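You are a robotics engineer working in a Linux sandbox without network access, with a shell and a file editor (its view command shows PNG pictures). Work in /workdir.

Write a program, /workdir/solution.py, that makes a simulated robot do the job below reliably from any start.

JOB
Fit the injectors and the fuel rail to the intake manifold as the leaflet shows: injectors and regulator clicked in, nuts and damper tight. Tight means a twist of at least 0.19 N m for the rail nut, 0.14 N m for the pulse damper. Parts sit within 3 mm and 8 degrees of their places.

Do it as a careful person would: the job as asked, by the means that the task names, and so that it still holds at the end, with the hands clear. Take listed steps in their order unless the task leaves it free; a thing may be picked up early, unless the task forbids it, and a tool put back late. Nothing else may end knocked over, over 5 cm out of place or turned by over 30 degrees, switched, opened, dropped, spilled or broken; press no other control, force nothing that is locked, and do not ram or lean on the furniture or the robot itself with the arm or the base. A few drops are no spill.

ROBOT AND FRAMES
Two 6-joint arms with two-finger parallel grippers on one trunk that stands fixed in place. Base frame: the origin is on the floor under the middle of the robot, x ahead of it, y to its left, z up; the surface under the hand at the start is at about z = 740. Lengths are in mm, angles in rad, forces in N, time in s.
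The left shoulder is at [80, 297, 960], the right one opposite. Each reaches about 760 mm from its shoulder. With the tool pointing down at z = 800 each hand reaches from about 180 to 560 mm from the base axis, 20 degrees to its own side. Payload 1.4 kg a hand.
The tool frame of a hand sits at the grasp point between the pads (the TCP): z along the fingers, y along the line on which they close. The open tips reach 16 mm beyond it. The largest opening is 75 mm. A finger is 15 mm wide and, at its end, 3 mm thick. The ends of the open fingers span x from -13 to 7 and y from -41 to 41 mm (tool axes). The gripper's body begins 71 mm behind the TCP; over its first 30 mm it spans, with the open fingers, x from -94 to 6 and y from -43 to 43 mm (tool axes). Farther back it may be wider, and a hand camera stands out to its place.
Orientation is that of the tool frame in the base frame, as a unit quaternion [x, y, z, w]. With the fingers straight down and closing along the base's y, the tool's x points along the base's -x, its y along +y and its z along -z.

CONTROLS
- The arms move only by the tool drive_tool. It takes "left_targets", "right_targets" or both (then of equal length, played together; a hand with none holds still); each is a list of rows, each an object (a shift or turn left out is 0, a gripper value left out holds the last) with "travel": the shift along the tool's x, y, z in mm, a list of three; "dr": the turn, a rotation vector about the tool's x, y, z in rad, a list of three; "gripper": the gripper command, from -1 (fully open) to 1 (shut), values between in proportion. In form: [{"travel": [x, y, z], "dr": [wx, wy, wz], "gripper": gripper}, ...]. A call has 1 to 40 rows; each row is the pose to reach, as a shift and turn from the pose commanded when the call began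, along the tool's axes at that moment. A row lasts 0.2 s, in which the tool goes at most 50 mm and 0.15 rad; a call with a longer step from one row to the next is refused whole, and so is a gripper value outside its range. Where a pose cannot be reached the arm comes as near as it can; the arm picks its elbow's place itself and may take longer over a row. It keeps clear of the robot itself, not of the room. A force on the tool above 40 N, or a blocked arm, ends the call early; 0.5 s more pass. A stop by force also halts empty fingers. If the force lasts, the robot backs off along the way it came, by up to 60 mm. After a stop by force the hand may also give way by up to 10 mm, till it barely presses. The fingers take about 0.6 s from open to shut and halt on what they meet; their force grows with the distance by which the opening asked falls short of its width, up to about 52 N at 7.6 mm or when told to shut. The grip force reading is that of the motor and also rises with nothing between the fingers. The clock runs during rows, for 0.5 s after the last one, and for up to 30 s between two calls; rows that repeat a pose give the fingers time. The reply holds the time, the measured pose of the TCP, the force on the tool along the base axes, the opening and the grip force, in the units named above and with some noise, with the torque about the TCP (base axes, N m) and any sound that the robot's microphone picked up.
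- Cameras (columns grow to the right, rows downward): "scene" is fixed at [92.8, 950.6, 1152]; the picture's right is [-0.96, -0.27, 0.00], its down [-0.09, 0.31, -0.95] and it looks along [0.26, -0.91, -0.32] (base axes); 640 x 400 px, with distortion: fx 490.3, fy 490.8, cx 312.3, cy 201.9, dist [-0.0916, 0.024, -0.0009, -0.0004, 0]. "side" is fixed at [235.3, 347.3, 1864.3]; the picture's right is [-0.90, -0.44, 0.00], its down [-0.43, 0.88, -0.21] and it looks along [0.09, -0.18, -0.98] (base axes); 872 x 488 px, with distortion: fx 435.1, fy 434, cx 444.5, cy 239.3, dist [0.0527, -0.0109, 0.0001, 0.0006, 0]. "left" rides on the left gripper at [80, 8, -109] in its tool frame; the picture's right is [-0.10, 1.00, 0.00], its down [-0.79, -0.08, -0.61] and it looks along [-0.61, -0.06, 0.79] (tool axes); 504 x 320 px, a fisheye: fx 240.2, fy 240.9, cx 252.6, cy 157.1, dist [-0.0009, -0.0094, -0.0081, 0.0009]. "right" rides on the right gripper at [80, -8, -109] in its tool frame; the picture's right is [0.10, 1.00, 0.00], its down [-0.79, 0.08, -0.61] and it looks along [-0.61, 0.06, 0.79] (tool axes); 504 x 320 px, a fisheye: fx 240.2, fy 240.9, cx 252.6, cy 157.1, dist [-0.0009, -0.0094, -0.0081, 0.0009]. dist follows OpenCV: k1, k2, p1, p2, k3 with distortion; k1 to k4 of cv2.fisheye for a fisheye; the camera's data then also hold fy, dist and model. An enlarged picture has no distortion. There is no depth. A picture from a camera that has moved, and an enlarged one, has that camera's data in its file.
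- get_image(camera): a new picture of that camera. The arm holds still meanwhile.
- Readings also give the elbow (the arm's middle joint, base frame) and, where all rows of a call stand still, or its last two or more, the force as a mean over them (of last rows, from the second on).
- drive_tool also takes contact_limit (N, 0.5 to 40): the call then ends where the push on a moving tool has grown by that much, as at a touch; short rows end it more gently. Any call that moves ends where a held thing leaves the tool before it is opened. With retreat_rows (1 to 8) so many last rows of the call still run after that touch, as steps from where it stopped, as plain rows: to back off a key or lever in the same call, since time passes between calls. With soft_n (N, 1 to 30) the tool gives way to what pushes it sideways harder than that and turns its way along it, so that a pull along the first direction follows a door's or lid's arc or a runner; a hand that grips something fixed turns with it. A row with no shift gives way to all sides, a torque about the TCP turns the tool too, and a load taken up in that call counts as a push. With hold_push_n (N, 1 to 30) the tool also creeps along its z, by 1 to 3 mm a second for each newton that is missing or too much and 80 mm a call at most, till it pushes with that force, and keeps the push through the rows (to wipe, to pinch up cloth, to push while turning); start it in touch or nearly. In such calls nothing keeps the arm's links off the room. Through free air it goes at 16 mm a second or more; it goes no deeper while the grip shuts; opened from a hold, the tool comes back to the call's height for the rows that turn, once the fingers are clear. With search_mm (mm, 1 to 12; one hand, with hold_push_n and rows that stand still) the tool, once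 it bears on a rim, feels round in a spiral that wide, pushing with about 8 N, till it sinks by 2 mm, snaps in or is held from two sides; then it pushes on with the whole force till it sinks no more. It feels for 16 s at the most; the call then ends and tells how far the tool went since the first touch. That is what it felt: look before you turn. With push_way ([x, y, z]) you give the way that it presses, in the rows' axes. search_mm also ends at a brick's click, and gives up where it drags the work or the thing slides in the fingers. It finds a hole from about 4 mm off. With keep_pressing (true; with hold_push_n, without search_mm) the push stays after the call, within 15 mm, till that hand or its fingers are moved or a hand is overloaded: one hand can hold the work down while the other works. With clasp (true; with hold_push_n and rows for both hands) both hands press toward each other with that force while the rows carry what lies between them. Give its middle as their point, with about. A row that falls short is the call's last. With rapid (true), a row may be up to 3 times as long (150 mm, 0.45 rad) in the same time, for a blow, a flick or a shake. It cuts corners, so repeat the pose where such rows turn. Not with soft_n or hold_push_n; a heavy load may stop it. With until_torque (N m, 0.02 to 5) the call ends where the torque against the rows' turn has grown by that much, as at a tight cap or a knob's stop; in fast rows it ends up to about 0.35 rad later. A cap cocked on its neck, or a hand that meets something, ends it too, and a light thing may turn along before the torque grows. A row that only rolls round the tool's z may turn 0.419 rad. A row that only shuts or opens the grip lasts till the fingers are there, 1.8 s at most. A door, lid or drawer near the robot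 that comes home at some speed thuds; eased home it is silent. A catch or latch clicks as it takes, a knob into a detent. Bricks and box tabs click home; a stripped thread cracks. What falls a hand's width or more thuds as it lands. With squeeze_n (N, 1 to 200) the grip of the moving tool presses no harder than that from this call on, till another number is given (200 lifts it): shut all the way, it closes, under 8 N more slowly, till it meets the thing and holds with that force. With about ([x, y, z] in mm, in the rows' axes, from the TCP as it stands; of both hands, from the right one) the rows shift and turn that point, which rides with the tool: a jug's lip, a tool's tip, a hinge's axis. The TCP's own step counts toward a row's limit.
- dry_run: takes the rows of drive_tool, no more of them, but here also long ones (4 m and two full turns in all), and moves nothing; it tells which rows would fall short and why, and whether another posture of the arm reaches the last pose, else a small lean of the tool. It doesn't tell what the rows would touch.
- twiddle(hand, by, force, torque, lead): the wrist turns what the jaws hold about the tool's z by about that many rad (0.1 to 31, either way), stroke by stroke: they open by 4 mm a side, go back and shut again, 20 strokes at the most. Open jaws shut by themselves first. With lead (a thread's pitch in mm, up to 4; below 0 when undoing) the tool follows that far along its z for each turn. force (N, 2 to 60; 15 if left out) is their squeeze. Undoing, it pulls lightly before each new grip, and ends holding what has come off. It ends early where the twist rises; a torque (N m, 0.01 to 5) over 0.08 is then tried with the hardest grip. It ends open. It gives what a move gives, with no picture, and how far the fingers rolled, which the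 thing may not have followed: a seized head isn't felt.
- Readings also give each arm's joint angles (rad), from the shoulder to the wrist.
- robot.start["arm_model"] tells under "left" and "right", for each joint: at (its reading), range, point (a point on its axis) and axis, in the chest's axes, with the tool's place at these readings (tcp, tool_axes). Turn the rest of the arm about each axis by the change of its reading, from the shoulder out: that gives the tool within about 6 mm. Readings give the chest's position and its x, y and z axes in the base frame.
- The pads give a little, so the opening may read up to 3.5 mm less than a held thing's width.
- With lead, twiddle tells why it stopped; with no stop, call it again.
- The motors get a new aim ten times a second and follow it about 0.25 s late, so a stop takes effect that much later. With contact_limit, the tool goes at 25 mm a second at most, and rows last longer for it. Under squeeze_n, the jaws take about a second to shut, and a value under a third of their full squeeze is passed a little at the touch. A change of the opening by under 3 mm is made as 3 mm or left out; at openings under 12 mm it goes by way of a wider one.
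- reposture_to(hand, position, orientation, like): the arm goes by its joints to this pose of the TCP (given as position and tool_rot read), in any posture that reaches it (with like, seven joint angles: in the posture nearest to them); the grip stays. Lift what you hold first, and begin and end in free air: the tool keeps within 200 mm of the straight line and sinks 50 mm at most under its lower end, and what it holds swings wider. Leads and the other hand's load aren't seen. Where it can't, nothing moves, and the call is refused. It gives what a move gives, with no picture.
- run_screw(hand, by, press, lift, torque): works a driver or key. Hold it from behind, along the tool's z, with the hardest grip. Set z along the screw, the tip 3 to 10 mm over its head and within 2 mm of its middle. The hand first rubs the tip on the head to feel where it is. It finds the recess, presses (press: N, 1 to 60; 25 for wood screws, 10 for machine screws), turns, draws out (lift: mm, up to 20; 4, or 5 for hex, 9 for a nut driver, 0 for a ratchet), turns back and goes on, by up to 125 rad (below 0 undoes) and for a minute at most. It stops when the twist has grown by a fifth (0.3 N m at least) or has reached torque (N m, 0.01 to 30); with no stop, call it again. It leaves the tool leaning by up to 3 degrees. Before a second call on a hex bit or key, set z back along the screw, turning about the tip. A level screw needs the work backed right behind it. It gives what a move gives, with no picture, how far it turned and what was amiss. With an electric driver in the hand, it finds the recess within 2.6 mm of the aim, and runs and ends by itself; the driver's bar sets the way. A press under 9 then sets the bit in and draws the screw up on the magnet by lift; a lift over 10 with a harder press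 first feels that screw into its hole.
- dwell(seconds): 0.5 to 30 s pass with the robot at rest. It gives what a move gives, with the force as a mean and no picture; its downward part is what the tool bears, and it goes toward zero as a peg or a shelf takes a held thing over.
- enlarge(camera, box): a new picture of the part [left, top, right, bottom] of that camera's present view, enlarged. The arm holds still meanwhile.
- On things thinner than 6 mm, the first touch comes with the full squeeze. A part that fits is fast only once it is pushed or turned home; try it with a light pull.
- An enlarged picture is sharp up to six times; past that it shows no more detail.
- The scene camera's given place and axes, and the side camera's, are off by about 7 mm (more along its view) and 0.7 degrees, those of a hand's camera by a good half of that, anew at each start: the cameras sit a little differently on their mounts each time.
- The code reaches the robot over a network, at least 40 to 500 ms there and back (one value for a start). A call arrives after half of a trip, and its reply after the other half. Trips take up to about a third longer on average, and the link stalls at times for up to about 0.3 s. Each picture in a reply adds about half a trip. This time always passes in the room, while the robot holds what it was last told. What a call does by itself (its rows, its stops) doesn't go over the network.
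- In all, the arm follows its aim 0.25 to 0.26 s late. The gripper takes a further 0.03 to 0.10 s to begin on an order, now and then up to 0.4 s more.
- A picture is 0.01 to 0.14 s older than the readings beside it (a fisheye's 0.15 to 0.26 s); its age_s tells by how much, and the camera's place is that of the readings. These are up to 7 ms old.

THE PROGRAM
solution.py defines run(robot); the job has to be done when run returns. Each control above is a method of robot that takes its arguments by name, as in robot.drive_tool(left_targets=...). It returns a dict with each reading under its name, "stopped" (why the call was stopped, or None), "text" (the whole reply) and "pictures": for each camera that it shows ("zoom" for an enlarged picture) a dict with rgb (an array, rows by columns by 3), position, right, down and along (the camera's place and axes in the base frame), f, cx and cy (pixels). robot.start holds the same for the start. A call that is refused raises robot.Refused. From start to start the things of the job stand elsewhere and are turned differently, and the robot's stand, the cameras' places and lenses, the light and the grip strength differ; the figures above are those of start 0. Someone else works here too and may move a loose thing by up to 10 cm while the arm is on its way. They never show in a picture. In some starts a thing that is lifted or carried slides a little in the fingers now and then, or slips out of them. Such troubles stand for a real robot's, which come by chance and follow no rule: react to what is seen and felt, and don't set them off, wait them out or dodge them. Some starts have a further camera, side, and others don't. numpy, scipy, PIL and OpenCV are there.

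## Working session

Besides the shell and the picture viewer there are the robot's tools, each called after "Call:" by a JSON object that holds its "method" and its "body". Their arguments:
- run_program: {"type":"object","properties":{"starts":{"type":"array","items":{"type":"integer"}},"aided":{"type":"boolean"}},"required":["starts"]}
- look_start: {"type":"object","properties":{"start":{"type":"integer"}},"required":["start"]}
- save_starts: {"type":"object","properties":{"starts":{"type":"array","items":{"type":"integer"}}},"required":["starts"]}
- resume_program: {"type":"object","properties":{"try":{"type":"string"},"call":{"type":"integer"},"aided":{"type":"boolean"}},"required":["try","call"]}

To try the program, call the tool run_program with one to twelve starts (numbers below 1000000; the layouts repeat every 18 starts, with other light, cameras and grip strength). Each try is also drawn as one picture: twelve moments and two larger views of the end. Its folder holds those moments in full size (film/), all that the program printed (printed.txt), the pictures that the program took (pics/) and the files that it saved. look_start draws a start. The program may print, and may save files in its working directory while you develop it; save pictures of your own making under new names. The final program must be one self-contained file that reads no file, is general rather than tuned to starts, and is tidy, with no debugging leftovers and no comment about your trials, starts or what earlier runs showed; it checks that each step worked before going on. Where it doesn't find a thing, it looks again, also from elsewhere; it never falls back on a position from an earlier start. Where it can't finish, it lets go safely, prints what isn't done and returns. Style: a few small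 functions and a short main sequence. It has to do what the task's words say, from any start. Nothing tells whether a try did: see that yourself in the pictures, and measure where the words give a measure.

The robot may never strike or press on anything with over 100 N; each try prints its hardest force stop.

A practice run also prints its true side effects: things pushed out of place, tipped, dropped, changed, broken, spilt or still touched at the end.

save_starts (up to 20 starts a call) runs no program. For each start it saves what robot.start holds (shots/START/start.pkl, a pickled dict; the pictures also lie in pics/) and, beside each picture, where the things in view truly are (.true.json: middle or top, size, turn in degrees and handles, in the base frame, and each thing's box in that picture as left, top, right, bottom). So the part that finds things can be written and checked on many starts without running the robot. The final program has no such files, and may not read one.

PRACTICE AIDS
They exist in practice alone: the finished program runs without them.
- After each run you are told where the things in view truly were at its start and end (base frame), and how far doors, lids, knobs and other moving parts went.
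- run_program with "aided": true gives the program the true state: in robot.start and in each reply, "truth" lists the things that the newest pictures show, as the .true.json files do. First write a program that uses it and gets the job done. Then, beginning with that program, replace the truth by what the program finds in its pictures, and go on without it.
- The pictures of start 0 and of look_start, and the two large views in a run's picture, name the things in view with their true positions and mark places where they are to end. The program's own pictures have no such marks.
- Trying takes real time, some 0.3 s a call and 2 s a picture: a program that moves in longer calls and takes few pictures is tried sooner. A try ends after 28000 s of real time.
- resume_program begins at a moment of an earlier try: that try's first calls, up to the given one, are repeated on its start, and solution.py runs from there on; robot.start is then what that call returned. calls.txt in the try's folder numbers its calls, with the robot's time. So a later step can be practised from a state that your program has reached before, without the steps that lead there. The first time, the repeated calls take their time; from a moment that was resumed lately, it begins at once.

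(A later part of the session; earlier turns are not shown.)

```bash
cd /workdir; cat src/a_geometry.py src/b_models.py src/c_view.py
```

```text
"""Fits seals, injectors, spacers, fuel rail, nuts, regulator and damper to the intake manifold.

Lengths are in mm, angles in rad, and poses are 4 x 4 matrices in the base frame.
"""
import contextlib
import functools
import itertools
import re

import cv2
import numpy as np
from scipy import ndimage
from scipy.spatial import ConvexHull
from scipy.spatial.transform import Rotation

# ---------------------------------------------------------------- geometry

X, Y, Z = np.eye(3)
TIP = 4.0
norm = np.linalg.norm


def unit(v):
    v = np.asarray(v, float)
    return v / np.maximum(norm(v, axis=-1, keepdims=True), 1e-9)


def turn(vector):
    return cv2.Rodrigues(np.asarray(vector, float))[0]


def turns(axis, angles):
    """Turns about one axis, by each of the angles."""
    cross, a = np.cross(np.eye(3), axis), np.asarray(angles)[..., None, None]
    return np.eye(3) + np.sin(a) * cross + (1 - np.cos(a)) * (cross @ cross)


def turn_vector(rot):
    return Rotation.from_matrix(rot[..., :3, :3]).as_rotvec()


def pose(place=(0, 0, 0), rot=np.eye(3)):
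    out = np.zeros(np.broadcast_shapes(np.shape(place)[:-1], np.shape(rot)[:-2]) + (4, 4))
    out[..., :3, :3], out[..., :3, 3], out[..., 3, 3] = rot, place, 1
    return out


def upright(place, yaw=0.0):
    return pose(place, turn(Z * yaw))


def inverse(t):
    return np.linalg.inv(t)


def apply(t, points):
    """The points, carried by a pose or by each of many."""
    shift = t[:3, 3] if t.ndim == 2 else t[..., None, :3, 3]
    return np.asarray(points, float) @ np.swapaxes(t[..., :3, :3], -1, -2) + shift


def shifted(t, shift):
    return pose(t[..., :3, 3] + shift, t[..., :3, :3])


def turned(t, vector, point):
    """The pose t, turned about a point of the frame that it is given in."""
    rot = turn(vector)
    return pose(point + rot @ (t[:3, 3] - point), rot @ t[:3, :3])


def nudged(t, step):
    """The pose t, shifted and turned along its own axes."""
    return t @ pose(step[:3], turn(step[3:]))


def difference(a, b):
    """The shift and turn along a's axes that lead to b."""
    d = inverse(a) @ b
    return np.concatenate([d[..., :3, 3], turn_vector(d)], -1)


def frame(place, z_axis, x_hint):
    z_axis = unit(z_axis)
    x_axis = unit(x_hint - z_axis * (z_axis @ x_hint))
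    return pose(place, np.c_[x_axis, np.cross(z_axis, x_axis), z_axis])


def angle(a, b):
    return float(np.arccos(np.clip(unit(a) @ unit(b), -1, 1)))


def wrap(a, period=2 * np.pi):
    return (a + period / 2) % period - period / 2


def yaw_of(t):
    return float(np.arctan2(t[1, 0], t[0, 0]))


def spaced(length, step):
    count = max(1, int(length / step))
    return (np.arange(count) + 0.5) / count


def grid(*axes):
    return np.stack(np.meshgrid(*axes, indexing="ij"), -1).reshape(-1, len(axes))


class Tube:
    """A cylinder or cone along the z of its own frame, with an optional bore."""

    def __init__(self, z0, z1, r0, r1=None, bore=0.0, at=np.eye(4), colour=None, edges="01s"):
        self.z0, self.z1, self.r0, self.r1 = z0, z1, r0, r0 if r1 is None else r1
        self.bore, self.at, self.back, self.colour, self.edges = bore, at, inverse(at), colour, edges
        r = max(self.r0, self.r1)
        self.corners = apply(at, grid([-r, r], [-r, r], [z0, z1]))
        self.middle, self.reach = self.corners.mean(0), np.hypot((z1 - z0) / 2, r)

    def distance(self, points):
        p = apply(self.back, points)
        r, z = np.hypot(p[..., 0], p[..., 1]), p[..., 2]
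        side = r - self.r0 - (self.r1 - self.r0) * np.clip((z - self.z0) / (self.z1 - self.z0), 0, 1)
        if self.bore:
            side = np.maximum(side, self.bore - r)
        end = np.maximum(self.z0 - z, z - self.z1)
        return np.minimum(np.maximum(side, end), 0) + np.hypot(np.maximum(side, 0), np.maximum(end, 0))

    def outline(self, eye, step):
        """Points and tangents of the rims (edges 0 and 1) and of the sides as the eye sees them (s)."""
        points, tangents = [np.zeros((0, 3))], [np.zeros((0, 3))]
        for key, z, outer in (("0", self.z0, self.r0), ("1", self.z1, self.r1)):
            for r in (outer, self.bore):
                if r and key in self.edges:
                    a = 2 * np.pi * spaced(max(2 * np.pi * round(r), 12 * step), step)
                    points.append(np.c_[r * np.cos(a), r * np.sin(a), np.full(len(a), z)])
                    tangents.append(np.c_[-np.sin(a), np.cos(a), 0 * a])
        e = apply(self.back, eye)
        level = self.r0 + (self.r1 - self.r0) * (e[2] - self.z0) / (self.z1 - self.z0)
        if "s" in self.edges and abs(level) < np.hypot(e[0], e[1]):
            for sign in (-1, 1):
                a = np.arctan2(e[1], e[0]) + sign * np.arccos(level / np.hypot(e[0], e[1]))
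                out = np.array([np.cos(a), np.sin(a), 0])
                p, q = out * self.r0 + Z * self.z0, out * self.r1 + Z * self.z1
                s = spaced(round(self.z1 - self.z0), step)[:, None]
                points.append(p + s * (q - p))
                tangents.append(unit(q - p) + 0 * s)
        return apply(self.at, np.vstack(points)), np.vstack(tangents) @ self.at[:3, :3].T


class Box:
    """A box between two corners in its own frame."""

    def __init__(self, low, high, at=np.eye(4), colour=None, edges="xyz"):
        self.half = (np.array(high, float) - low) / 2
        self.at = at @ pose(low + self.half)
        self.back, self.colour, self.edges = inverse(self.at), colour, edges
        self.corners = apply(self.at, grid(*np.c_[-self.half, self.half]))
        self.middle, self.reach = self.at[:3, 3], norm(self.half)

    def distance(self, points):
        d = np.abs(apply(self.back, points)) - self.half
        return np.minimum(d.max(-1), 0) + norm(np.maximum(d, 0), axis=-1)

    def outline(self, eye, step):
        """Points and tangents of the edges along the named axes."""
        points, tangents = [np.zeros((0, 3))], [np.zeros((0, 3))]
        for k in ["xyz".index(key) for key in self.edges]:
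            s = 2 * spaced(round(2 * self.half[k]), step) - 1
            for a, b in itertools.product((-1, 1), repeat=2):
                points.append(np.roll(np.c_[s, a + 0 * s, b + 0 * s], k, axis=1) * self.half)
                tangents.append(np.tile(np.eye(3)[k], (len(s), 1)))
        return apply(self.at, np.vstack(points)), np.vstack(tangents) @ self.at[:3, :3].T


class Hull:
    """The convex solid round some corners; its edges are the given pairs of them."""

    def __init__(self, corners, edges=(), colour=None):
        self.corners, self.edges, self.colour = np.array(corners, float), list(edges), colour
        self.planes = np.unique(ConvexHull(self.corners).equations.round(6), axis=0)
        self.middle = (self.corners.min(0) + self.corners.max(0)) / 2
        self.reach = norm(self.corners - self.middle, axis=1).max()

    def distance(self, points):
        return (points @ self.planes[:, :3].T + self.planes[:, 3]).max(-1)

    def outline(self, eye, step):
        points, tangents = [np.zeros((0, 3))], [np.zeros((0, 3))]
        for p, q in (self.corners[list(pair)] for pair in self.edges):
            s = spaced(round(norm(q - p)), step)[:, None]
            points.append(p + s * (q - p))
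            tangents.append(unit(q - p) + 0 * s)
        return np.vstack(points), np.vstack(tangents)


def hexagon(z0, z1, flats, colour=None):
    """A hexagonal prism with two of its corners on the x axis."""
    corners = [turn(Z * k * np.pi / 3) @ [flats / 3 ** 0.5, 0, z] for z in (z0, z1) for k in range(6)]
    return Hull(corners, [e for k in range(6) for e in ((k, k + 6), (k + 6, (k + 1) % 6 + 6))], colour)


class Shape(list):
    """The solids that a thing is made of. Its tips are the middles of balls in the ends of its thin rods."""

    def __init__(self, *solids):
        super().__init__(solids)
        self.boxes = np.array([[solid.corners.min(0), solid.corners.max(0)] for solid in solids])
        self.low, self.high = self.boxes[:, 0].min(0), self.boxes[:, 1].max(0)
        self.middle, self.reach = (self.low + self.high) / 2, norm(self.high - self.low) / 2
        self.tips = np.reshape([apply(solid.at, Z * (solid.z1 - TIP)) for solid in solids
                                if isinstance(solid, Tube) and 2 < solid.r1 < 6], (-1, 3))

    def distance(self, points, limit=1e3):
        """How far the points lie outside, up to a limit."""
        out = np.full(len(points), float(limit))
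        for solid, (low, high) in zip(self, self.boxes):
            near = np.flatnonzero(((points > low - limit) & (points < high + limit)).all(1))
            if len(near):
                out[near] = np.minimum(out[near], solid.distance(points[near]))
        return out

    def skin(self, step):
        """Points on the surface, about a step apart."""
        points = grid(*[np.linspace(a - 1, b + 1, int((b - a) / step) + 2) for a, b in zip(self.low, self.high)])
        points = points[np.abs(self.distance(points)) < 0.6 * step]
        for _ in range(4):
            away = np.transpose([self.distance(points + e) - self.distance(points - e) for e in np.eye(3) * 0.05])
            points = points - unit(away) * self.distance(points)[:, None]
        return points

    def hides(self, points, eye):
        """Which of the points the shape hides from the eye; both are given in its frame."""
        out = np.zeros(len(points), bool)
        rays, length = unit(eye - points), norm(eye - points, axis=1)
        for solid in [self] + self:
            along = ((solid.middle - points) * rays).sum(1)
            miss = norm(points + along[:, None] * rays - solid.middle, axis=1)
            live = np.flatnonzero(~out & (miss < solid.reach) & (along > -solid.reach) & (along < length + solid.reach))
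            if solid is self:
                if not len(live):
                    break
                continue
            gone = np.maximum(along[live] - solid.reach, 0.8)
            while len(live):
                d = solid.distance(points[live] + gone[:, None] * rays[live])
                out[live[d < -0.15]] = True
                gone = gone + np.maximum(d, 0.7 + 0.03 * np.minimum(gone, 50))
                keep = (d >= -0.15) & (gone < np.minimum(along[live] + solid.reach, length[live]))
                live, gone = live[keep], gone[keep]
        return out


# ---------------------------------------------------------------- the things, as solids

TABLE = 740.0
TO_X, TO_Y, DOWN = pose(rot=turn(Y * np.pi / 2)), pose(rot=turn(-X * np.pi / 2)), turn(Y * np.pi)
PORTS = np.array([[0, y, 0] for y in (132.0, 44.0, -44.0, -132.0)])
STUDS = np.array([[26, y, 0] for y in (88.0, -88.0)])
SOCKET, NIPPLE = np.array([0, -161.0, 0]), np.array([0, 161.0, 0])
PORT_FLOOR, PORT_TOP, BOSS_TOP, STUD_TOP, BOARD_TOP = 42.5, 47.0, 97.0, 148.0, 26.0
PINCH = np.array([1.0, 0, 10.0])


@functools.lru_cache(maxsize=None)
def fingers(gap):
    tip = [[7, 0, 15.5], [7, 2.75, 15.5], [9.6, 6.7, -16], [7, 0, -16], [-5, 0, 15.5], [-5, 2.75, 15.5],
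           [-23.4, 0.2, -8], [-15, 5.7, -16]]
    blade = [[7, 0, -16], [9.6, 6.7, -16], [12.6, 19.7, -52], [7, 2.2, -52], [-23.4, 0.2, -8], [-41.6, 1.6, -28],
             [-50, 8, -52], [-50, 12, -52]]
    root = [[-41, 2, -29], [-41, 7, -30], [-93, 3, -51], [-93, 16, -52], [-93, 3, -63], [-93, 22, -63], [7, 3, -63],
            [10, 23, -63], [7, 3, -52], [10, 20, -52]]
    pieces = (tip, [(0, 1), (1, 2), (0, 4), (4, 6)]), (blade, [(1, 2), (4, 5)]), (root, [])
    return Shape(*[Hull((corners + Y * (gap / 2 + 0.2)) * [1, side, 1], edges)
                   for corners, edges in pieces for side in (1, -1)], Box([-95, -44, -88], [12, 44, -63], edges=""))


HAND_BODY = Shape(Tube(-195, -88, 29, at=pose([-43, 0, 0])), Box([-126, -29, -205], [-70, 29, -150]),
                  Box([-20, -9, -124], [80, 9, -116]), Box([75, -19, -133], [101, 19, -107]))
STAND = Shape(Box([-70, -432, 700], [170, 432, 865]), Tube(865, 1900, 45, at=pose([0, 0, 0])))


class Kind:
    """What is known of a kind of thing.

    It is gripped across its spine's z at one of the stations (height, width), from one of so many sides.
    Twins are the turns that leave it as it is; rests are the poses in which it lies on a level.
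    """

    def __init__(self, name, *solids, stations=(), sides=1, spine=np.eye(4), twins=(np.eye(4),), rests=(np.eye(4),),
                 squeeze=200):
        self.name, self.shape, self.squeeze = name, Shape(*solids), squeeze
        self.stations, self.sides, self.spine = stations, sides, spine
        self.twins, self.rests = np.array(twins), rests
        self.colour = next((solid.colour for solid in solids if solid.colour), None)

    def paint(self):
        """Some points within the parts that have the kind's colour."""
        painted = Shape(*[solid for solid in self.shape if solid.colour])
        points = np.random.default_rng(0).uniform(painted.low, painted.high, (4000, 3))
        return points[painted.distance(points) < 0][:50]

    def skin(self):
        return self.shape.skin(np.clip(self.shape.reach / 7, 4, 12))


def spun(count):
    return pose(rot=turns(Z, np.arange(count) * 2 * np.pi / count))


def either_way_up(height):
    return np.concatenate([spun(24), spun(24) @ pose(Z * height, DOWN)])


def lying(height, slope=0.0, roll=0.0):
    """The pose of a thing whose z points along x and rises by the slope."""
    return pose(Z * height, turn(Y * (np.pi / 2 - slope)) @ turn(Z * roll))


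MANIFOLD = Kind(
    "manifold",
    Box([-40, -196, 0], [148, 196, 5], edges="xy"), Box([-39.5, -60.4, 5], [-23.7, 60.4, 5.3], edges="xy"),
    Box([-21, -169, 5], [21, 169, 37], edges=""), Tube(-182, 150, 30, at=pose([112, 0, 37.6]) @ TO_Y, edges=""),
    *[Tube(37, PORT_TOP, 16.5, bore=11.5, at=pose(p), edges="1") for p in PORTS],
    *[Tube(0, 95, 15, at=frame(p + Z * 21, [100, -0.12 * p[1], 15], Z), edges="") for p in PORTS],
    *[Tube(45, BOSS_TOP, 12.5, 10.5, at=pose(p), edges="1s") for p in STUDS],
    *[Tube(BOSS_TOP, STUD_TOP - 1, 3.9, at=pose(p), edges="s") for p in STUDS],
    *[Tube(STUD_TOP - 1, STUD_TOP, 3.9, 2.9, at=pose(p), edges="1") for p in STUDS],
    *[Tube(5, 9.5, 5.5, at=pose([x, y, 0]), edges="1") for x in (-29, 137) for y in (-185, 185)])
SEAL_BOARD = Kind(
    "seal board", Box([-105, -65, 0], [105, 65, BOARD_TOP], colour="wood"),
    *[Tube(20, BOARD_TOP, 5.5, at=pose([x, y, 0]), edges="1") for x in (-10, 62) for y in (-32, 32)])
FITTINGS_BOARD = Kind(
    "fittings board", Box([-105, -75, 0], [105, 75, BOARD_TOP], colour="wood"),
    Tube(20, BOARD_TOP, 5.5, at=pose([70, 43, 0]), edges="1"))
RAIL_REST = Kind("rail rest", Box([-24, -110, 0], [24, 110, 8], colour="wood"),
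                 *[Box([-20, y - 18, 8], [20, y + 18, 28], colour="wood") for y in (-88, 88)], twins=spun(2))
LEAFLET = Kind("leaflet", Box([0, -215, 0], [2, 215, 305], at=pose(rot=turn(Y * 0.45)), colour="white", edges="yz"))
DRIVER = Kind("nut driver", Tube(0, 30, 8, edges=""), Tube(30, 106, 14, colour="yellow", edges="1s"), twins=spun(24))
SEAL = Kind(
    "seal", Tube(0.8, 12.2, 11, bore=5.1, colour="orange"), Tube(0, 13, 10.2, bore=5.9, colour="orange", edges="01"),
    stations=[(13, 22), (10, 22)], twins=either_way_up(13), rests=[np.eye(4), lying(11)], squeeze=6)
SPACER = Kind(
    "spacer", Tube(0, 34, 9.3, bore=5.1, colour="black"),
    stations=[(27, 18.6), (19, 18.6)], twins=either_way_up(34), rests=[np.eye(4), lying(9.3)])
NUT = Kind(
    "nut", Tube(0, 1.2, 8.5, colour="gold", edges="1"), hexagon(1.2, 10, 13, "gold"), Tube(9, 10, 4.15, edges="1"),
    stations=[(10.5, 13)], twins=spun(6), rests=[np.eye(4), pose(Z * 10, DOWN), lying(8.3, -0.22, np.pi / 6)])
DAMPER = Kind(
    "damper", Tube(0, 10, 10.5, edges=""), Tube(10, 11.7, 14.3, 15.7, edges=""), Tube(11.7, 23.3, 15.7),
    Tube(23.3, 25, 15.7, 14.3, edges=""), Tube(25, 28.3, 7.7, colour="dark", edges="0s"), Tube(28.3, 30, 7.7, 6.5, edges="1s"),
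    stations=[(20, 31.4)], twins=spun(24), rests=[np.eye(4), pose(Z * 30, DOWN), lying(15.7)])
INJECTOR = Kind(
    "injector", Tube(0, 1.2, 3.3, 4.4, edges="0"), Tube(1.2, 19.7, 4.4, edges="s"), Tube(19.7, 34.2, 8.1, edges="0s"),
    Tube(34.2, 62.8, 10, colour="green"), Tube(62.8, 72.3, 5.2, edges="s"), Tube(72.3, 75.8, 5.5),
    Tube(75.8, 80, 5.2, 3.5, edges="1s"),
    Box([-5.6, -7.6, 0], [5.6, 7.6, 26.5], at=pose(Z * 43.3, turn(-Y * 1.14)), colour="green"),
    stations=[(27, 16.2), (40, 20), (56, 20), (72, 11)], sides=16,
    rests=[lying(10, 0, side * 1.47) for side in (1, -1)])
REGULATOR = Kind(
    "regulator", Tube(0, 1, 3.9, 4.9, edges="0"), Tube(1, 10.2, 4.9, colour="gold", edges="s"),
    Tube(10.2, 12.75, 12.8, 15.2, edges="01s"), Tube(12.75, 21.1, 15.2, colour="gold", edges="s"),
    Tube(21.1, 25, 17.5, colour="gold"), Tube(25, 40.5, 14.2, colour="gold", edges="1s"),
    Tube(40.5, 43, 14.2, 11.4, edges="1s"), Tube(10, 32.5, 2.4, at=pose(Z * 36.4) @ TO_X, colour="gold", edges="1s"),
    stations=[(23, 35), (35, 28.4)], sides=16,
    rests=[lying(23, -0.23, roll) for roll in np.linspace(1.2, 2 * np.pi - 1.2, 9)] + [pose(Z * 43, DOWN)])
RAIL = Kind(
    "rail", Box([-9.7, -180, 15.8], [9.7, 180, 32.6], colour="red", edges="z"),
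    Box([-8.5, -180, 14.6], [8.5, 180, 33.8], colour="red", edges="x"),
    *[Tube(-180, 180, 1.2, at=pose(p) @ TO_Y, colour="red", edges="s") for p in grid([-8.5, 8.5], [0], [15.8, 32.6])],
    *[Box(p + [-16.3, -13, 28.5], p + [13.2, 13, 33.8], colour="red") for p in STUDS],
    *[Tube(28.5, 33.8, 4.7, at=pose(p), edges="1") for p in STUDS],
    *[Tube(0, 14.6, 9.6, at=pose(p), colour="red", edges="0s") for p in PORTS],
    Tube(33.8, 45, 9.8, bore=5.5, at=pose(SOCKET), edges="1s"),
    Tube(33.8, 37.1, 9, at=pose(NIPPLE), edges="1s"), Tube(37.1, 47, 4.7, at=pose(NIPPLE), edges=""),
    stations=[(y, 20) for y in (0, -18, 18)], sides=4, spine=pose(Z * 24) @ TO_Y,
    rests=[pose(Z * 14), np.eye(4), pose(Z * 10, turn(-Y * np.pi / 2))])


class Thing:
    """A thing in the room. While an arm holds it, hold is its pose in that tool's frame.

    Sunk is how far it must rise to be out of its seat, and caught tells that it is on its thread.
    """

    def __init__(self, kind, at):
        self.kind, self.shape, self.rest = kind, kind.shape, at
        self.arm, self.hold, self.seat = None, None, None
        self.sunk, self.caught, self.fitted = 0.0, False, False

    @property
    def at(self):
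        return self.arm.at @ self.hold if self.arm else self.rest

    @property
    def middle(self):
        return apply(self.at, self.shape.middle)

    def put(self, at):
        """Takes note that the thing is seen at a pose."""
        if self.arm:
            self.arm.at = at @ inverse(self.hold)
        else:
            self.rest = at


# ---------------------------------------------------------------- pictures

# An edge of a strongly coloured part shows that colour on one side: these weigh red, green and blue for it.
PAINTS = {"orange": [0.85, -0.3, -0.55], "green": [-0.85, 1.4, -0.55], "red": [1.0, -0.9, -0.1]}


class View:
    """A picture with its lens and the camera's pose (x right, y down, z along the view)."""

    def __init__(self, picture):
        self.rgb = np.ascontiguousarray(picture["rgb"])
        self.model = picture.get("model", "pinhole")
        self.dist = np.asarray(picture.get("dist", np.zeros(5)), float)
        self.focal = np.array([picture["f"], picture.get("fy", picture["f"])], float)
        self.centre = np.array([picture["cx"], picture["cy"]], float)
        self.size = np.array(self.rgb.shape[1::-1])
        self.given = frame(picture["position"], picture["along"], np.asarray(picture["right"], float))
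        self.at = self.given
        self.smooth = cv2.GaussianBlur(np.log(self.rgb.astype(np.float32) + 12), (0, 0), 0.8)

    def pixels(self, local):
        """Where points given in the camera's frame show."""
        k, flat, z = self.dist, local[..., :2], local[..., 2:]
        r = np.maximum(norm(flat, axis=-1, keepdims=True), 1e-9)
        if self.model == "fisheye":
            a = np.minimum(np.arctan2(r, z), 1.45)
            return flat / r * a * np.polyval([k[3], k[2], k[1], k[0], 1], a * a) * self.focal + self.centre
        flat = flat / np.maximum(z, 0.2 * r)
        r2 = np.minimum((flat ** 2).sum(-1, keepdims=True), 2.0)
        skew = 2 * flat * (flat @ k[[3, 2]])[..., None] + r2 * k[[3, 2]]
        return (flat * (1 + k[0] * r2 + k[1] * r2 ** 2) + skew) * self.focal + self.centre

    def project(self, points):
        return self.pixels(apply(inverse(self.at), points))

    def rays(self, pixels):
        flat = (np.asarray(pixels, float).reshape(-1, 1, 2) - self.centre) / self.focal
        if self.model == "fisheye":
            flat = cv2.fisheye.undistortPoints(flat, np.eye(3), self.dist)
        else:
            flat = cv2.undistortPoints(flat, np.eye(3), self.dist)
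        return unit(np.c_[flat[:, 0], np.ones(len(flat))]) @ self.at[:3, :3].T

    def on_level(self, pixels, z):
        rays = self.rays(pixels)
        return self.at[:3, 3] + rays * ((z - self.at[2, 3]) / np.minimum(rays[:, 2:], -1e-3))

    def inside(self, pixels, margin=0):
        ok = ((pixels >= margin) & (pixels <= self.size - 1 - margin)).all(-1)
        if self.model == "fisheye":
            ok &= norm(pixels - self.centre, axis=-1) < 0.485 * self.size[0] - margin
        return ok


def sample(image, pixels):
    p = pixels.astype(np.float32)
    return cv2.remap(image, p[..., 0], p[..., 1], cv2.INTER_LINEAR, borderMode=cv2.BORDER_REPLICATE)


class Outline:
    """The edges of a shape that a view shows, as points. The shape's pose is given in the camera's frame."""

    def __init__(self, view, shape, local, screens=(), step=None):
        self.view, self.shape, self.eye = view, shape, inverse(local)[:3, 3]
        parts = [solid.outline(self.eye, step or np.clip(shape.reach / 40, 0.7, 2.5)) for solid in shape]
        points, tangents = (np.vstack([part[i] for part in parts]) for i in (0, 1))
        index = np.flatnonzero(view.inside(view.pixels(apply(local, points)), 3))
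        for screen, at in [(shape, local), *screens]:
            if len(index):
                back = inverse(at)
                index = index[~screen.hides(apply(back @ local, points[index]), back[:3, 3])]
        self.points, self.tangents = points[index], tangents[index]
        self.paint = np.repeat([PAINTS.get(solid.colour, 0 * X) for solid in shape], [len(part[0]) for part in parts], 0)[index]
        self.scale = view.focal[0] / norm(self.points - self.eye, axis=1)
        self.place(local)

    def holds_for(self, local):
        return angle(inverse(local)[:3, 3] - self.shape.middle, self.eye - self.shape.middle) < 0.03

    def place(self, local):
        self.origin = self.view.pixels(apply(local, self.points))
        self.along = unit(self.view.pixels(apply(local, self.points + 0.1 * self.tangents)) - self.origin)
        self.normal = self.along[:, ::-1] * [1, -1]

    def moved(self, local):
        return ((self.view.pixels(apply(local, self.points)) - self.origin) * self.normal).sum(-1)

    def search(self, span):
        """For each point, the picture's edges within a span: their offsets and strengths, and how sharply to aim."""
        if not len(self.points):
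            return np.zeros((0, 4)), np.zeros((0, 4)), np.zeros(0)
        span = np.clip(span * np.median(self.scale), 3, 60)
        steps = np.arange(-int(span) - 2, int(span) + 3)
        line = self.origin[:, None] + steps[None, :, None] * self.normal[:, None]
        profile = sum(sample(self.view.smooth, line + k * self.along[:, None]) for k in (-1.5, 0, 1.5)) / 3
        slope = norm(profile[:, 2:] - profile[:, :-2], axis=-1) * self.view.inside(line[:, 1:-1], 1)
        before, here, after = slope[:, :-2], slope[:, 1:-1], slope[:, 2:]
        tinge = ndimage.maximum_filter1d(((profile - self.view.arm.grey) * self.paint[:, None]).sum(-1), 7)[:, 2:-2]
        painted = np.where(self.paint.any(1)[:, None], np.clip(tinge / 0.2 - 0.5, 0.05, 1), 1)
        peaks = np.where((here > before) & (here >= after), here * painted, 0)
        exact = steps[2:-2] + 0.5 * (before - after) / np.minimum(before - 2 * here + after, -1e-6)
        best = np.argsort(-peaks, axis=1)[:, :4]
        peaks = np.take_along_axis(peaks, best, 1)
        strength = peaks ** 2 / (peaks ** 2 + 0.15 ** 2) * np.sqrt(peaks / (peaks[:, :1] + 1e-6))
        return np.take_along_axis(exact, best, 1) * (peaks > 0), strength, np.full(len(peaks), max(span / 5.5, 0.75))


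def fit(place, spread, spans, start=None):
    """Adjusts numbers, which are zero give or take their spread, till shapes lie on the pictures' edges.

    place(numbers) lists (view, shape, its pose in the camera's frame, what may hide it). Edges are sought
    within each of the spans in turn. Returns the numbers, their covariance and the outlines, each with
    the sureness of its points.
    """
    spread, eye = np.asarray(spread, float), np.eye(len(spread))
    x, outlines = np.zeros(len(spread)) if start is None else start / spread, itertools.repeat(None)
    for span in spans:
        items = place(x * spread)
        outlines = [old if old and old.holds_for(item[2]) else Outline(*item) for old, item in zip(outlines, items)]
        for outline, item in zip(outlines, items):
            outline.place(item[2])
        offset, strength, sharp = (np.concatenate(column) for column in zip(*[o.search(span) for o in outlines]))
        varied = np.array([[item[2] for item in place((x + e) * spread)] for e in eye * 1e-3])
        slope = np.hstack([outline.moved(varied[:, i]) for i, outline in enumerate(outlines)]).T * 1e3
        play, move = 0.2 * np.concatenate([outline.scale for outline in outlines]), np.zeros(len(x))
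        for width in np.geomspace(2.6, 1, 10)[:, None] * sharp:
            gap = offset - (slope @ move)[:, None]
            share = strength * np.exp(-0.5 * (gap / width[:, None]) ** 2)
            sure = share.sum(1) / (share.sum(1) + 0.15)
            weight = 0.5 * sure / (width ** 2 + play ** 2)
            stiffness = slope.T @ (slope * weight[:, None]) + eye
            move += np.linalg.solve(stiffness, slope.T @ (weight * (share * gap).sum(1) / (share.sum(1) + 1e-9)) - x - move)
        x = x + move
    for outline, part in zip(outlines, np.split(sure, np.cumsum([len(outline.points) for outline in outlines]))):
        outline.sure = part
    return x * spread, np.linalg.inv(stiffness) * np.outer(spread, spread), outlines
```

```bash
cd /workdir; cat src/d_arm.py src/e_routes.py
```

```text
# ---------------------------------------------------------------- arms

LINKS, BEND, TCP = np.array([264.0, 252.2, 73.7]), 0.2404, np.array([43.0, 0, 167.0])
LOW = np.array([-2.5, -1.536, 0.035, -1.536, -1.536, -2.059])
HIGH = np.array([2.5, 2.059, 3.054, 1.536, 1.536, 2.059])
# An arm's lasting errors (its shoulder's pose, its joints' zeros, its hand's pose), and those that change as it moves.
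ERRORS = np.r_[[12] * 3, [0.02] * 3, [0.015] * 3, [0.06] * 3, [1.5] * 3, [0.007] * 3]
WANDER = np.r_[[1.3] * 3, [0.005] * 3]
STIFFNESS, FLEX = np.array([300e3, 370e3, 370e3, 11e3, 11e3, 11e3]), 0.22


class Trouble(Exception):
    """A step has not worked out."""


class Lost(Trouble):
    """A thing has to be laid down, if it is held, and looked for anew."""

    def __init__(self, thing, why="is not where it was"):
        super().__init__(f"the {thing.kind.name} {why}")
        self.thing = thing


def chain(q):
    """The joints' places and the tool's pose, from the shoulder's axis, at the joint angles q."""
    yaw, slopes = turns(Z, q[..., 0]), np.cumsum(q[..., 1:4], -1) - [0, BEND, 0]
    steps = np.stack([np.sin(slopes), 0 * slopes, np.cos(slopes)], -1) * LINKS[:, None]
    points = (np.cumsum(steps, -2) + 20 * X) @ np.swapaxes(yaw, -1, -2)
    rot = yaw @ turns(Y, slopes[..., 2]) @ turns(X, q[..., 4]) @ turns(Z, q[..., 5])
    return points, pose(points[..., 2, :] + rot @ TCP, rot)


def joint_angles(tool):
    """The angles that bring the tool there; the arm is straight where that is too far."""
    wrist = tool[..., :3, 3] - tool[..., :3, :3] @ TCP
    yaw = np.arctan2(wrist[..., 1], wrist[..., 0])
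    rot = turns(Z, -yaw) @ tool[..., :3, :3]
    slope = wrap(np.arctan2(rot[..., 0, 2], rot[..., 2, 2]) - 2.3) + 2.3
    out = np.hypot(wrist[..., 0], wrist[..., 1]) - 20 - LINKS[2] * np.sin(slope)
    up = wrist[..., 2] - LINKS[2] * np.cos(slope)
    elbow = np.arccos(np.clip((out ** 2 + up ** 2 - LINKS[0] ** 2 - LINKS[1] ** 2) / (2 * LINKS[0] * LINKS[1]), -1, 1))
    shoulder = np.arctan2(out, up) - np.arctan2(LINKS[1] * np.sin(elbow), LINKS[0] + LINKS[1] * np.cos(elbow))
    return np.stack([yaw, shoulder, elbow + BEND, slope - shoulder - elbow - BEND,
                     np.arcsin(np.clip(-rot[..., 1, 2], -1, 1)), np.arctan2(rot[..., 1, 0], rot[..., 1, 1])], -1)


def leeway(q):
    """How far the joints are from their stops, and the arm from being straight."""
    straight = (q[..., 2] - BEND - 0.15) / 2
    return np.minimum(np.minimum(np.minimum(q - LOW, HIGH - q).min(-1), straight), 1.3 - np.abs(q[..., 4]))


class Arm:
    """An arm with its camera. It learns how its true pose differs from the readings."""

    def __init__(self, robot, side, things):
        self.robot, self.side, self.things, self.sign = robot, side, things, 1 if side == "left" else -1
        self.shoulder = pose([60, 300 * self.sign, 960])
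        self.error, self.doubt, self.wander = np.zeros(len(ERRORS)), np.diag(ERRORS ** 2), np.zeros(6)
        self.other, self.load, self.grey, self.mishaps = None, None, np.zeros(3), []
        self.shut, self.sounds = False, []
        self.note(robot.start)
        self.whole = View(robot.start["pictures"][side])
        self.mount = self.given_mount = inverse(self.read) @ self.whole.given

    def note(self, reply):
        self.reply, self.gap = reply, reply[self.side + "_finger_gap"]
        self.force, self.moment = (np.array(reply[self.side + key]) for key in ("_force", "_moment"))
        self.set_read(pose(reply[self.side + "_position"], Rotation.from_quat(reply[self.side + "_tool_rot"]).as_matrix()))
        self.sounds += [(sound, self.at[:3, 3]) for line in re.findall("heard:.*", reply["text"])
                        for sound in re.findall("snap|pop", line)]
        return reply

    def set_read(self, read):
        self.read, self.q = read, joint_angles(inverse(self.shoulder) @ read)
        self.at = self.tool(self.q)

    def base(self):
        return nudged(self.shoulder, self.error[:6])

    def tool(self, q, error=None):
        """The tool's true pose where the joints read q."""
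        e = self.error if error is None else error
        return nudged(nudged(self.shoulder, e[:6]) @ chain(q + e[6:12])[1], e[12:] + self.wander)

    def angles(self, tools):
        """What the joints read where the tool truly has these poses."""
        hand = nudged(np.eye(4), self.error[12:] + self.wander)
        return joint_angles(inverse(self.base()) @ tools @ inverse(hand)) - self.error[6:12]

    def slope(self):
        """How the camera's pose changes with each error."""
        here = self.at @ self.mount
        return np.array([difference(here, self.tool(self.q, self.error + e) @ self.mount) / e.sum()
                         for e in np.diag(ERRORS * 1e-3)]).T

    def root(self):
        """The camera's pose is off by this matrix times standard numbers."""
        slope = self.slope()
        return 1.5 * np.linalg.cholesky(slope @ self.doubt @ slope.T + np.diag(WANDER ** 2))

    def learn(self, camera, doubt):
        """Takes in a measured pose of the camera. What the lasting errors leave open holds only nearby."""
        before, noise, self.wander = self.error, doubt + np.diag(WANDER ** 2), np.zeros(6)
        for _ in range(3):
            self.at = self.tool(self.q)
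            slope = self.slope()
            gain = self.doubt @ slope.T @ np.linalg.inv(slope @ self.doubt @ slope.T + noise)
            self.error = before + gain @ (difference(self.at @ self.mount, camera) + slope @ (self.error - before))
        self.doubt = self.doubt - gain @ slope @ self.doubt + np.diag((0.005 * ERRORS) ** 2)
        for _ in range(2):
            self.wander = self.wander + difference(self.tool(self.q), camera @ inverse(self.mount))
        self.at = self.tool(self.q)

    def forget(self, q):
        """Lets the error that holds only nearby fade for a move to the angles q."""
        self.wander = self.wander * np.exp(-(norm(q - self.q) / 0.7) ** 2)
        self.at = self.tool(self.q)

    def drive(self, path, **options):
        """Plays the joint angles of a path as rows; tells whether the call was stopped."""
        steps = difference(self.read, self.shoulder @ chain(np.asarray(path))[1])
        rows = [dict(travel=step[:3].tolist(), dr=step[3:].tolist()) for step in steps]
        try:
            return self.note(self.robot.drive_tool(**{self.side + "_targets": rows}, **options))["stopped"]
        except self.robot.Refused as refusal:
            raise Trouble(f"a move of the {self.side} arm was refused: {refusal}") from None

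    def follow(self, path, pace=1.0):
        """Goes through a dense path of joint angles in free air."""
        reads = self.shoulder @ chain(path)[1]
        steps = difference(reads[:-1], reads[1:])
        rows = np.r_[0, np.cumsum(np.maximum(norm(steps[:, :3], axis=1) / 38, norm(steps[:, 3:], axis=1) / 0.115))] / pace
        marks = np.linspace(0, max(rows[-1] - 0.2, 0), int(rows[-1]) + 2)[1:]
        marks = np.r_[marks, rows[-1]] if rows[-1] > 0.4 else rows[-1:]
        path = np.transpose([np.interp(marks, rows, column) for column in path.T])
        for chunk in np.array_split(path, len(path) // 20 + 1):
            before = norm(self.force)
            if self.drive(chunk) or norm(self.force) > max(before, 24):
                raise Trouble(f"the {self.side} arm was stopped on its way")
            if "out of reach" in self.reply["text"] and norm(self.at[:3, 3] - self.tool(chunk[-1])[:3, 3]) > 6:
                raise Trouble(f"the {self.side} arm falls short")

    def line(self, target):
        step = difference(self.at, target)
        return self.angles(np.array([nudged(self.at, step * s) for s in np.linspace(0, 1, 12)]))

    def slide(self, target, pace=1.0, within=None):
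        """Goes straight to a pose, then corrects till it is within so many mm, or gives way if it touches something."""
        self.follow(self.line(target), pace)
        if within:
            self.settle(target, within)

    def settle(self, target, within):
        for _ in range(4):
            miss = difference(self.at, target)
            if norm(self.force) > 12:
                return self.follow(self.line(shifted(self.at, unit(self.force) * 2)))
            if norm(miss[:3]) < within and norm(miss[3:]) < within / 60:
                return
            self.follow(self.line(target))

    def push(self, force, seconds=1.0):
        """Creeps straight down, or up for a force under zero, by about a mm a second for each newton that is missing."""
        rows, way = [{}] * int(np.clip(seconds * 5, 2, 40)), -np.sign(force) * self.at[2, :3]
        self.note(self.robot.drive_tool(**{self.side + "_targets": rows}, hold_push_n=abs(force), push_way=way.tolist()))

    def press(self, point, force):
        """Presses straight down at a point for a moment.

        Each soft joint is aimed as far beyond its place as it gives way under that force.
        """
        local = apply(inverse(self.at), point)
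        levers = np.array([apply(self.tool(self.q + e), local)[2] - point[2] for e in np.eye(6) * 1e-4]) * 1e4
        beyond = self.angles(shifted(self.at, -Z * FLEX * force)) - self.q - force * levers / STIFFNESS
        self.drive(self.q + np.outer(np.interp(range(1, 18), [0, 8, 12, 17], [0, 1, 1, 0]), beyond))

    def clicked(self):
        """Whether the last that was heard is the snap of a part going in."""
        return bool(self.sounds) and self.sounds[-1][0] == "snap"

    def jaws(self, gap, squeeze=200):
        rows, self.shut = [dict(gripper=float(np.clip(1 - gap / 37.5, -1, 1)))], not gap
        self.note(self.robot.drive_tool(**{self.side + "_targets": rows}, squeeze_n=squeeze))

    def rest(self, seconds=0.5):
        self.note(self.robot.dwell(seconds=seconds))

    def picture(self, point=None, size=None):
        """The camera's whole picture, or the enlarged part that is size mm wide at a point."""
        if point is None:
            view = self.whole = View(self.robot.get_image(camera=self.side)["pictures"][self.side])
        else:
            local = apply(inverse(self.at @ self.mount), point)
            half = np.clip(self.whole.focal[0] * size / 2 / norm(local), 42, 150)
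            middle = np.clip(self.whole.pixels(local), half, self.whole.size - half)
            box = np.r_[middle - half, middle + half].round().astype(int).tolist()
            view = View(self.robot.enlarge(camera=self.side, box=box)["pictures"]["zoom"])
        self.set_read(view.given @ inverse(self.given_mount))
        view.at, view.arm = self.at @ self.mount, self
        view.hand = [(fingers(round(self.gap)), inverse(self.mount))]
        return view


# ---------------------------------------------------------------- keeping clear of things

def margin(points):
    """The room that the hand needs at points in its frame: the more, the farther from the fingertips."""
    return np.clip(0.06 * norm(points - PINCH, axis=-1) - 1, 0, 9)


@functools.lru_cache(maxsize=None)
def hand_skin():
    """Points on the shut hand, the room that each needs, and how each moves with the gap."""
    jaws = np.vstack([Shape(*fingers(0)[:2]).skin(6), Shape(*fingers(0)[2:6]).skin(15)])
    points = np.vstack([jaws, Shape(fingers(0)[6], *HAND_BODY).skin(22)])
    return points, margin(points), np.sign(points) * Y / 2 * (np.arange(len(points)) < len(jaws))[:, None]


def hand_points(gap):
    points, needs, travel = hand_skin()
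    return points + travel * gap, needs


def arm_solids(arm, q, gap):
    """The arm as a list of shapes with their poses; its links include the room that the robot keeps round them."""
    joints = np.vstack([[0, 0, -90], chain(q + arm.error[6:12])[0]])
    links = Shape(*[Tube(-45, norm(b - a) + 45, 70, at=frame(a, b - a, Y + 0.1)) for a, b in zip(joints, joints[1:])])
    return [(links, arm.base()), (HAND_BODY, arm.tool(q)), (fingers(round(gap)), arm.tool(q))]


def obstacles(arm, but=None, other=True):
    """What the arm must keep clear of, as shapes with their poses."""
    out = [(thing.shape, thing.at) for thing in arm.things if thing is not but and thing.arm is not arm]
    out.append((STAND, arm.base() @ inverse(arm.shoulder)))
    return out + (arm_solids(arm.other, arm.other.q, arm.other.gap) if other else [])


def clearance(points, needs, solids, limit=25.0, floor=TABLE):
    """For each set of points, the least room to spare; up to a limit."""
    room = np.minimum((points[..., 2] - floor - needs).min(-1), limit)
    needs = np.broadcast_to(needs, points.shape[1])
    middle = points.mean(1)
    reach = (norm(points - middle[:, None], axis=-1) + needs).max(1)
    for shape, at in solids:
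        back = inverse(at)
        outside = norm(np.maximum(np.abs(apply(back, middle) - shape.middle) - shape.high + shape.middle, 0), axis=1)
        near = np.flatnonzero((outside < reach + limit) & (room > -3))
        if len(near):
            local = apply(back, points[near].reshape(-1, 3))
            spare = np.maximum(shape.low - local, local - shape.high).max(1) - np.tile(needs, len(near))
            close = spare < np.repeat(room[near], len(needs))
            spare[close] = shape.distance(local[close], limit + needs.max()) - np.tile(needs, len(near))[close]
            room[near] = np.minimum(room[near], spare.reshape(len(near), -1).min(1))
    return room


def room_for(arm, q, gap, solids, load=None):
    """The clearance of the arm, and of what it holds, at each of many joint angles."""
    joints, tools = chain(q + arm.error[6:12])
    tools = arm.base() @ tools @ nudged(np.eye(4), arm.error[12:] + arm.wander)
    hand, needs = hand_points(gap)
    if load:
        hand, needs = np.vstack([hand, apply(load.hold, load.kind.skin)]), np.r_[needs, np.zeros(len(load.kind.skin))]
    links = np.concatenate([joints[:, :1] + np.linspace(0, 1, 7)[:, None] * (joints[:, 1:2] - joints[:, :1]),
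                            joints[:, 2:]], 1)
    tips = apply(inverse(tools), np.vstack([apply(at, shape.tips) for shape, at in solids] + [0 * Z]))
    spare = Shape(*fingers(round(gap)), *HAND_BODY).distance(tips.reshape(-1, 3), 38).reshape(len(q), -1) - TIP - margin(tips)
    return np.min([spare.min(1), clearance(apply(tools, hand), needs, solids),
                   clearance(apply(arm.base(), links), 42.0, solids)], 0)


def reachable(q):
    return np.clip(q, LOW + 0.04 + np.eye(6)[2] * 0.4, HIGH - 0.04)


def home(arm):
    return pose([270, 390 * arm.sign, 1010], turn(Z * 0.4 * arm.sign) @ DOWN)


def detours(arm, target):
    """Lists of joint angles to pass on the way to a pose, the shortest first."""
    def raised(tool, lift):
        return reachable(arm.angles(shifted(tool, Z * lift)))

    yield []
    for lift in (25, 60, 110, 180):
        level = max(arm.at[2, 3], target[2, 3]) + lift
        ends = [raised(tool, level - tool[2, 3]) for tool in (arm.at, target)]
        yield from (ends[:1], ends[1:], ends, [raised(arm.at, lift), raised(target, lift)])
    yield [raised(arm.at, 60), arm.angles(home(arm)), raised(target, 60)]
    chance = np.random.default_rng(0)
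    for _ in range(60):
        backs = [raised(tool @ pose(-Z * chance.uniform(0, 60)), chance.uniform(0, 120)) for tool in (arm.at, target)]
        yield [backs[0], reachable((backs[0] + backs[1]) / 2 + chance.normal(0, 0.35, 6)), backs[1]]


def route(arm, target):
    """A dense path of joint angles to a pose that keeps clear of everything, if there is one."""
    solids, best = obstacles(arm), (-8, None)
    for stops in detours(arm, target):
        stops = [arm.q, *stops, arm.angles(target)]
        path = np.vstack([arm.q] + [np.linspace(a, b, int(norm(b - a) / 0.04) + 3)[1:] for a, b in zip(stops, stops[1:])])
        room = room_for(arm, path, arm.gap, solids, arm.load)
        gone = np.r_[0, np.cumsum(norm(np.diff(chain(path)[1][:, :3, 3], axis=0), axis=1))]
        wanted = np.minimum(np.minimum(room[0] + 0.15 * gone, room[-1] + 0.15 * (gone[-1] - gone)) - 2, 18)
        best = max(best, ((room - wanted).min(), path), key=lambda pair: pair[0])
        if best[0] >= 0:
            break
    return best[1]


def move(arm, target):
    arm.forget(arm.angles(target))
    path = route(arm, target)
    if path is None:
        raise Trouble(f"the {arm.side} arm finds no free way")
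    arm.follow(path)


def park(arm):
    if norm(arm.at[:3, 3] - home(arm)[:3, 3]) > 30:
        move(arm, home(arm))


def unseen(arm, points, eye, but=None):
    """Which of the points are hidden from the eye."""
    return np.any([shape.hides(apply(inverse(at), points), apply(inverse(at), eye))
                   for shape, at in obstacles(arm, but)], axis=0)


def vantages(arm, point, distance, slope, tried, but):
    """Poses from which the arm's camera sees the point well, and from another side than those tried."""
    yaw, fall, away = grid(np.arange(-2.2, 2.3, 0.2), np.arange(0.35, 1.6, 0.12), distance * np.array([1, 1.3, 1.7, 2.2])).T
    rays = np.c_[np.cos(fall) * np.cos(yaw), np.cos(fall) * np.sin(yaw), -np.sin(fall)]
    rots = turns(Z, yaw) @ DOWN @ turns(Y, fall - 1.26)
    eyes = point - rays * away[:, None]
    tools = pose(eyes - rots @ arm.mount[:3, 3], rots)
    q = arm.angles(tools)
    cost = np.abs(fall - slope) + 2 * np.log(away / distance) + 0.2 * np.abs(q[:, 4:]).sum(1) + 0.1 * norm(q - arm.q, axis=1)
    for eye in tried:
        cost += 2 * (rays @ unit(point - eye)) ** 4
    order = np.array([i for i in np.argsort(cost) if leeway(q[i]) > 0.08][:300], int)
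    if len(order):
        order = order[room_for(arm, q[order], arm.gap, obstacles(arm), arm.load) > 20][:60]
    hidden = [unseen(arm, point + grid([-8, 0, 8], [-8, 0, 8], [-4, 6]), eyes[i], but).mean() for i in order]
    return tools[order[np.argsort(cost[order] + 5 * np.array(hidden))]]


def go_and_see(arm, point, distance, slope, tried=(), but=None):
    """Takes the arm's camera to where it sees the point; tells whether it could."""
    for target in vantages(arm, point, distance, slope, tried, but)[:15:3]:
        if route(arm, target) is not None:
            move(arm, target)
            return True
    return False
```

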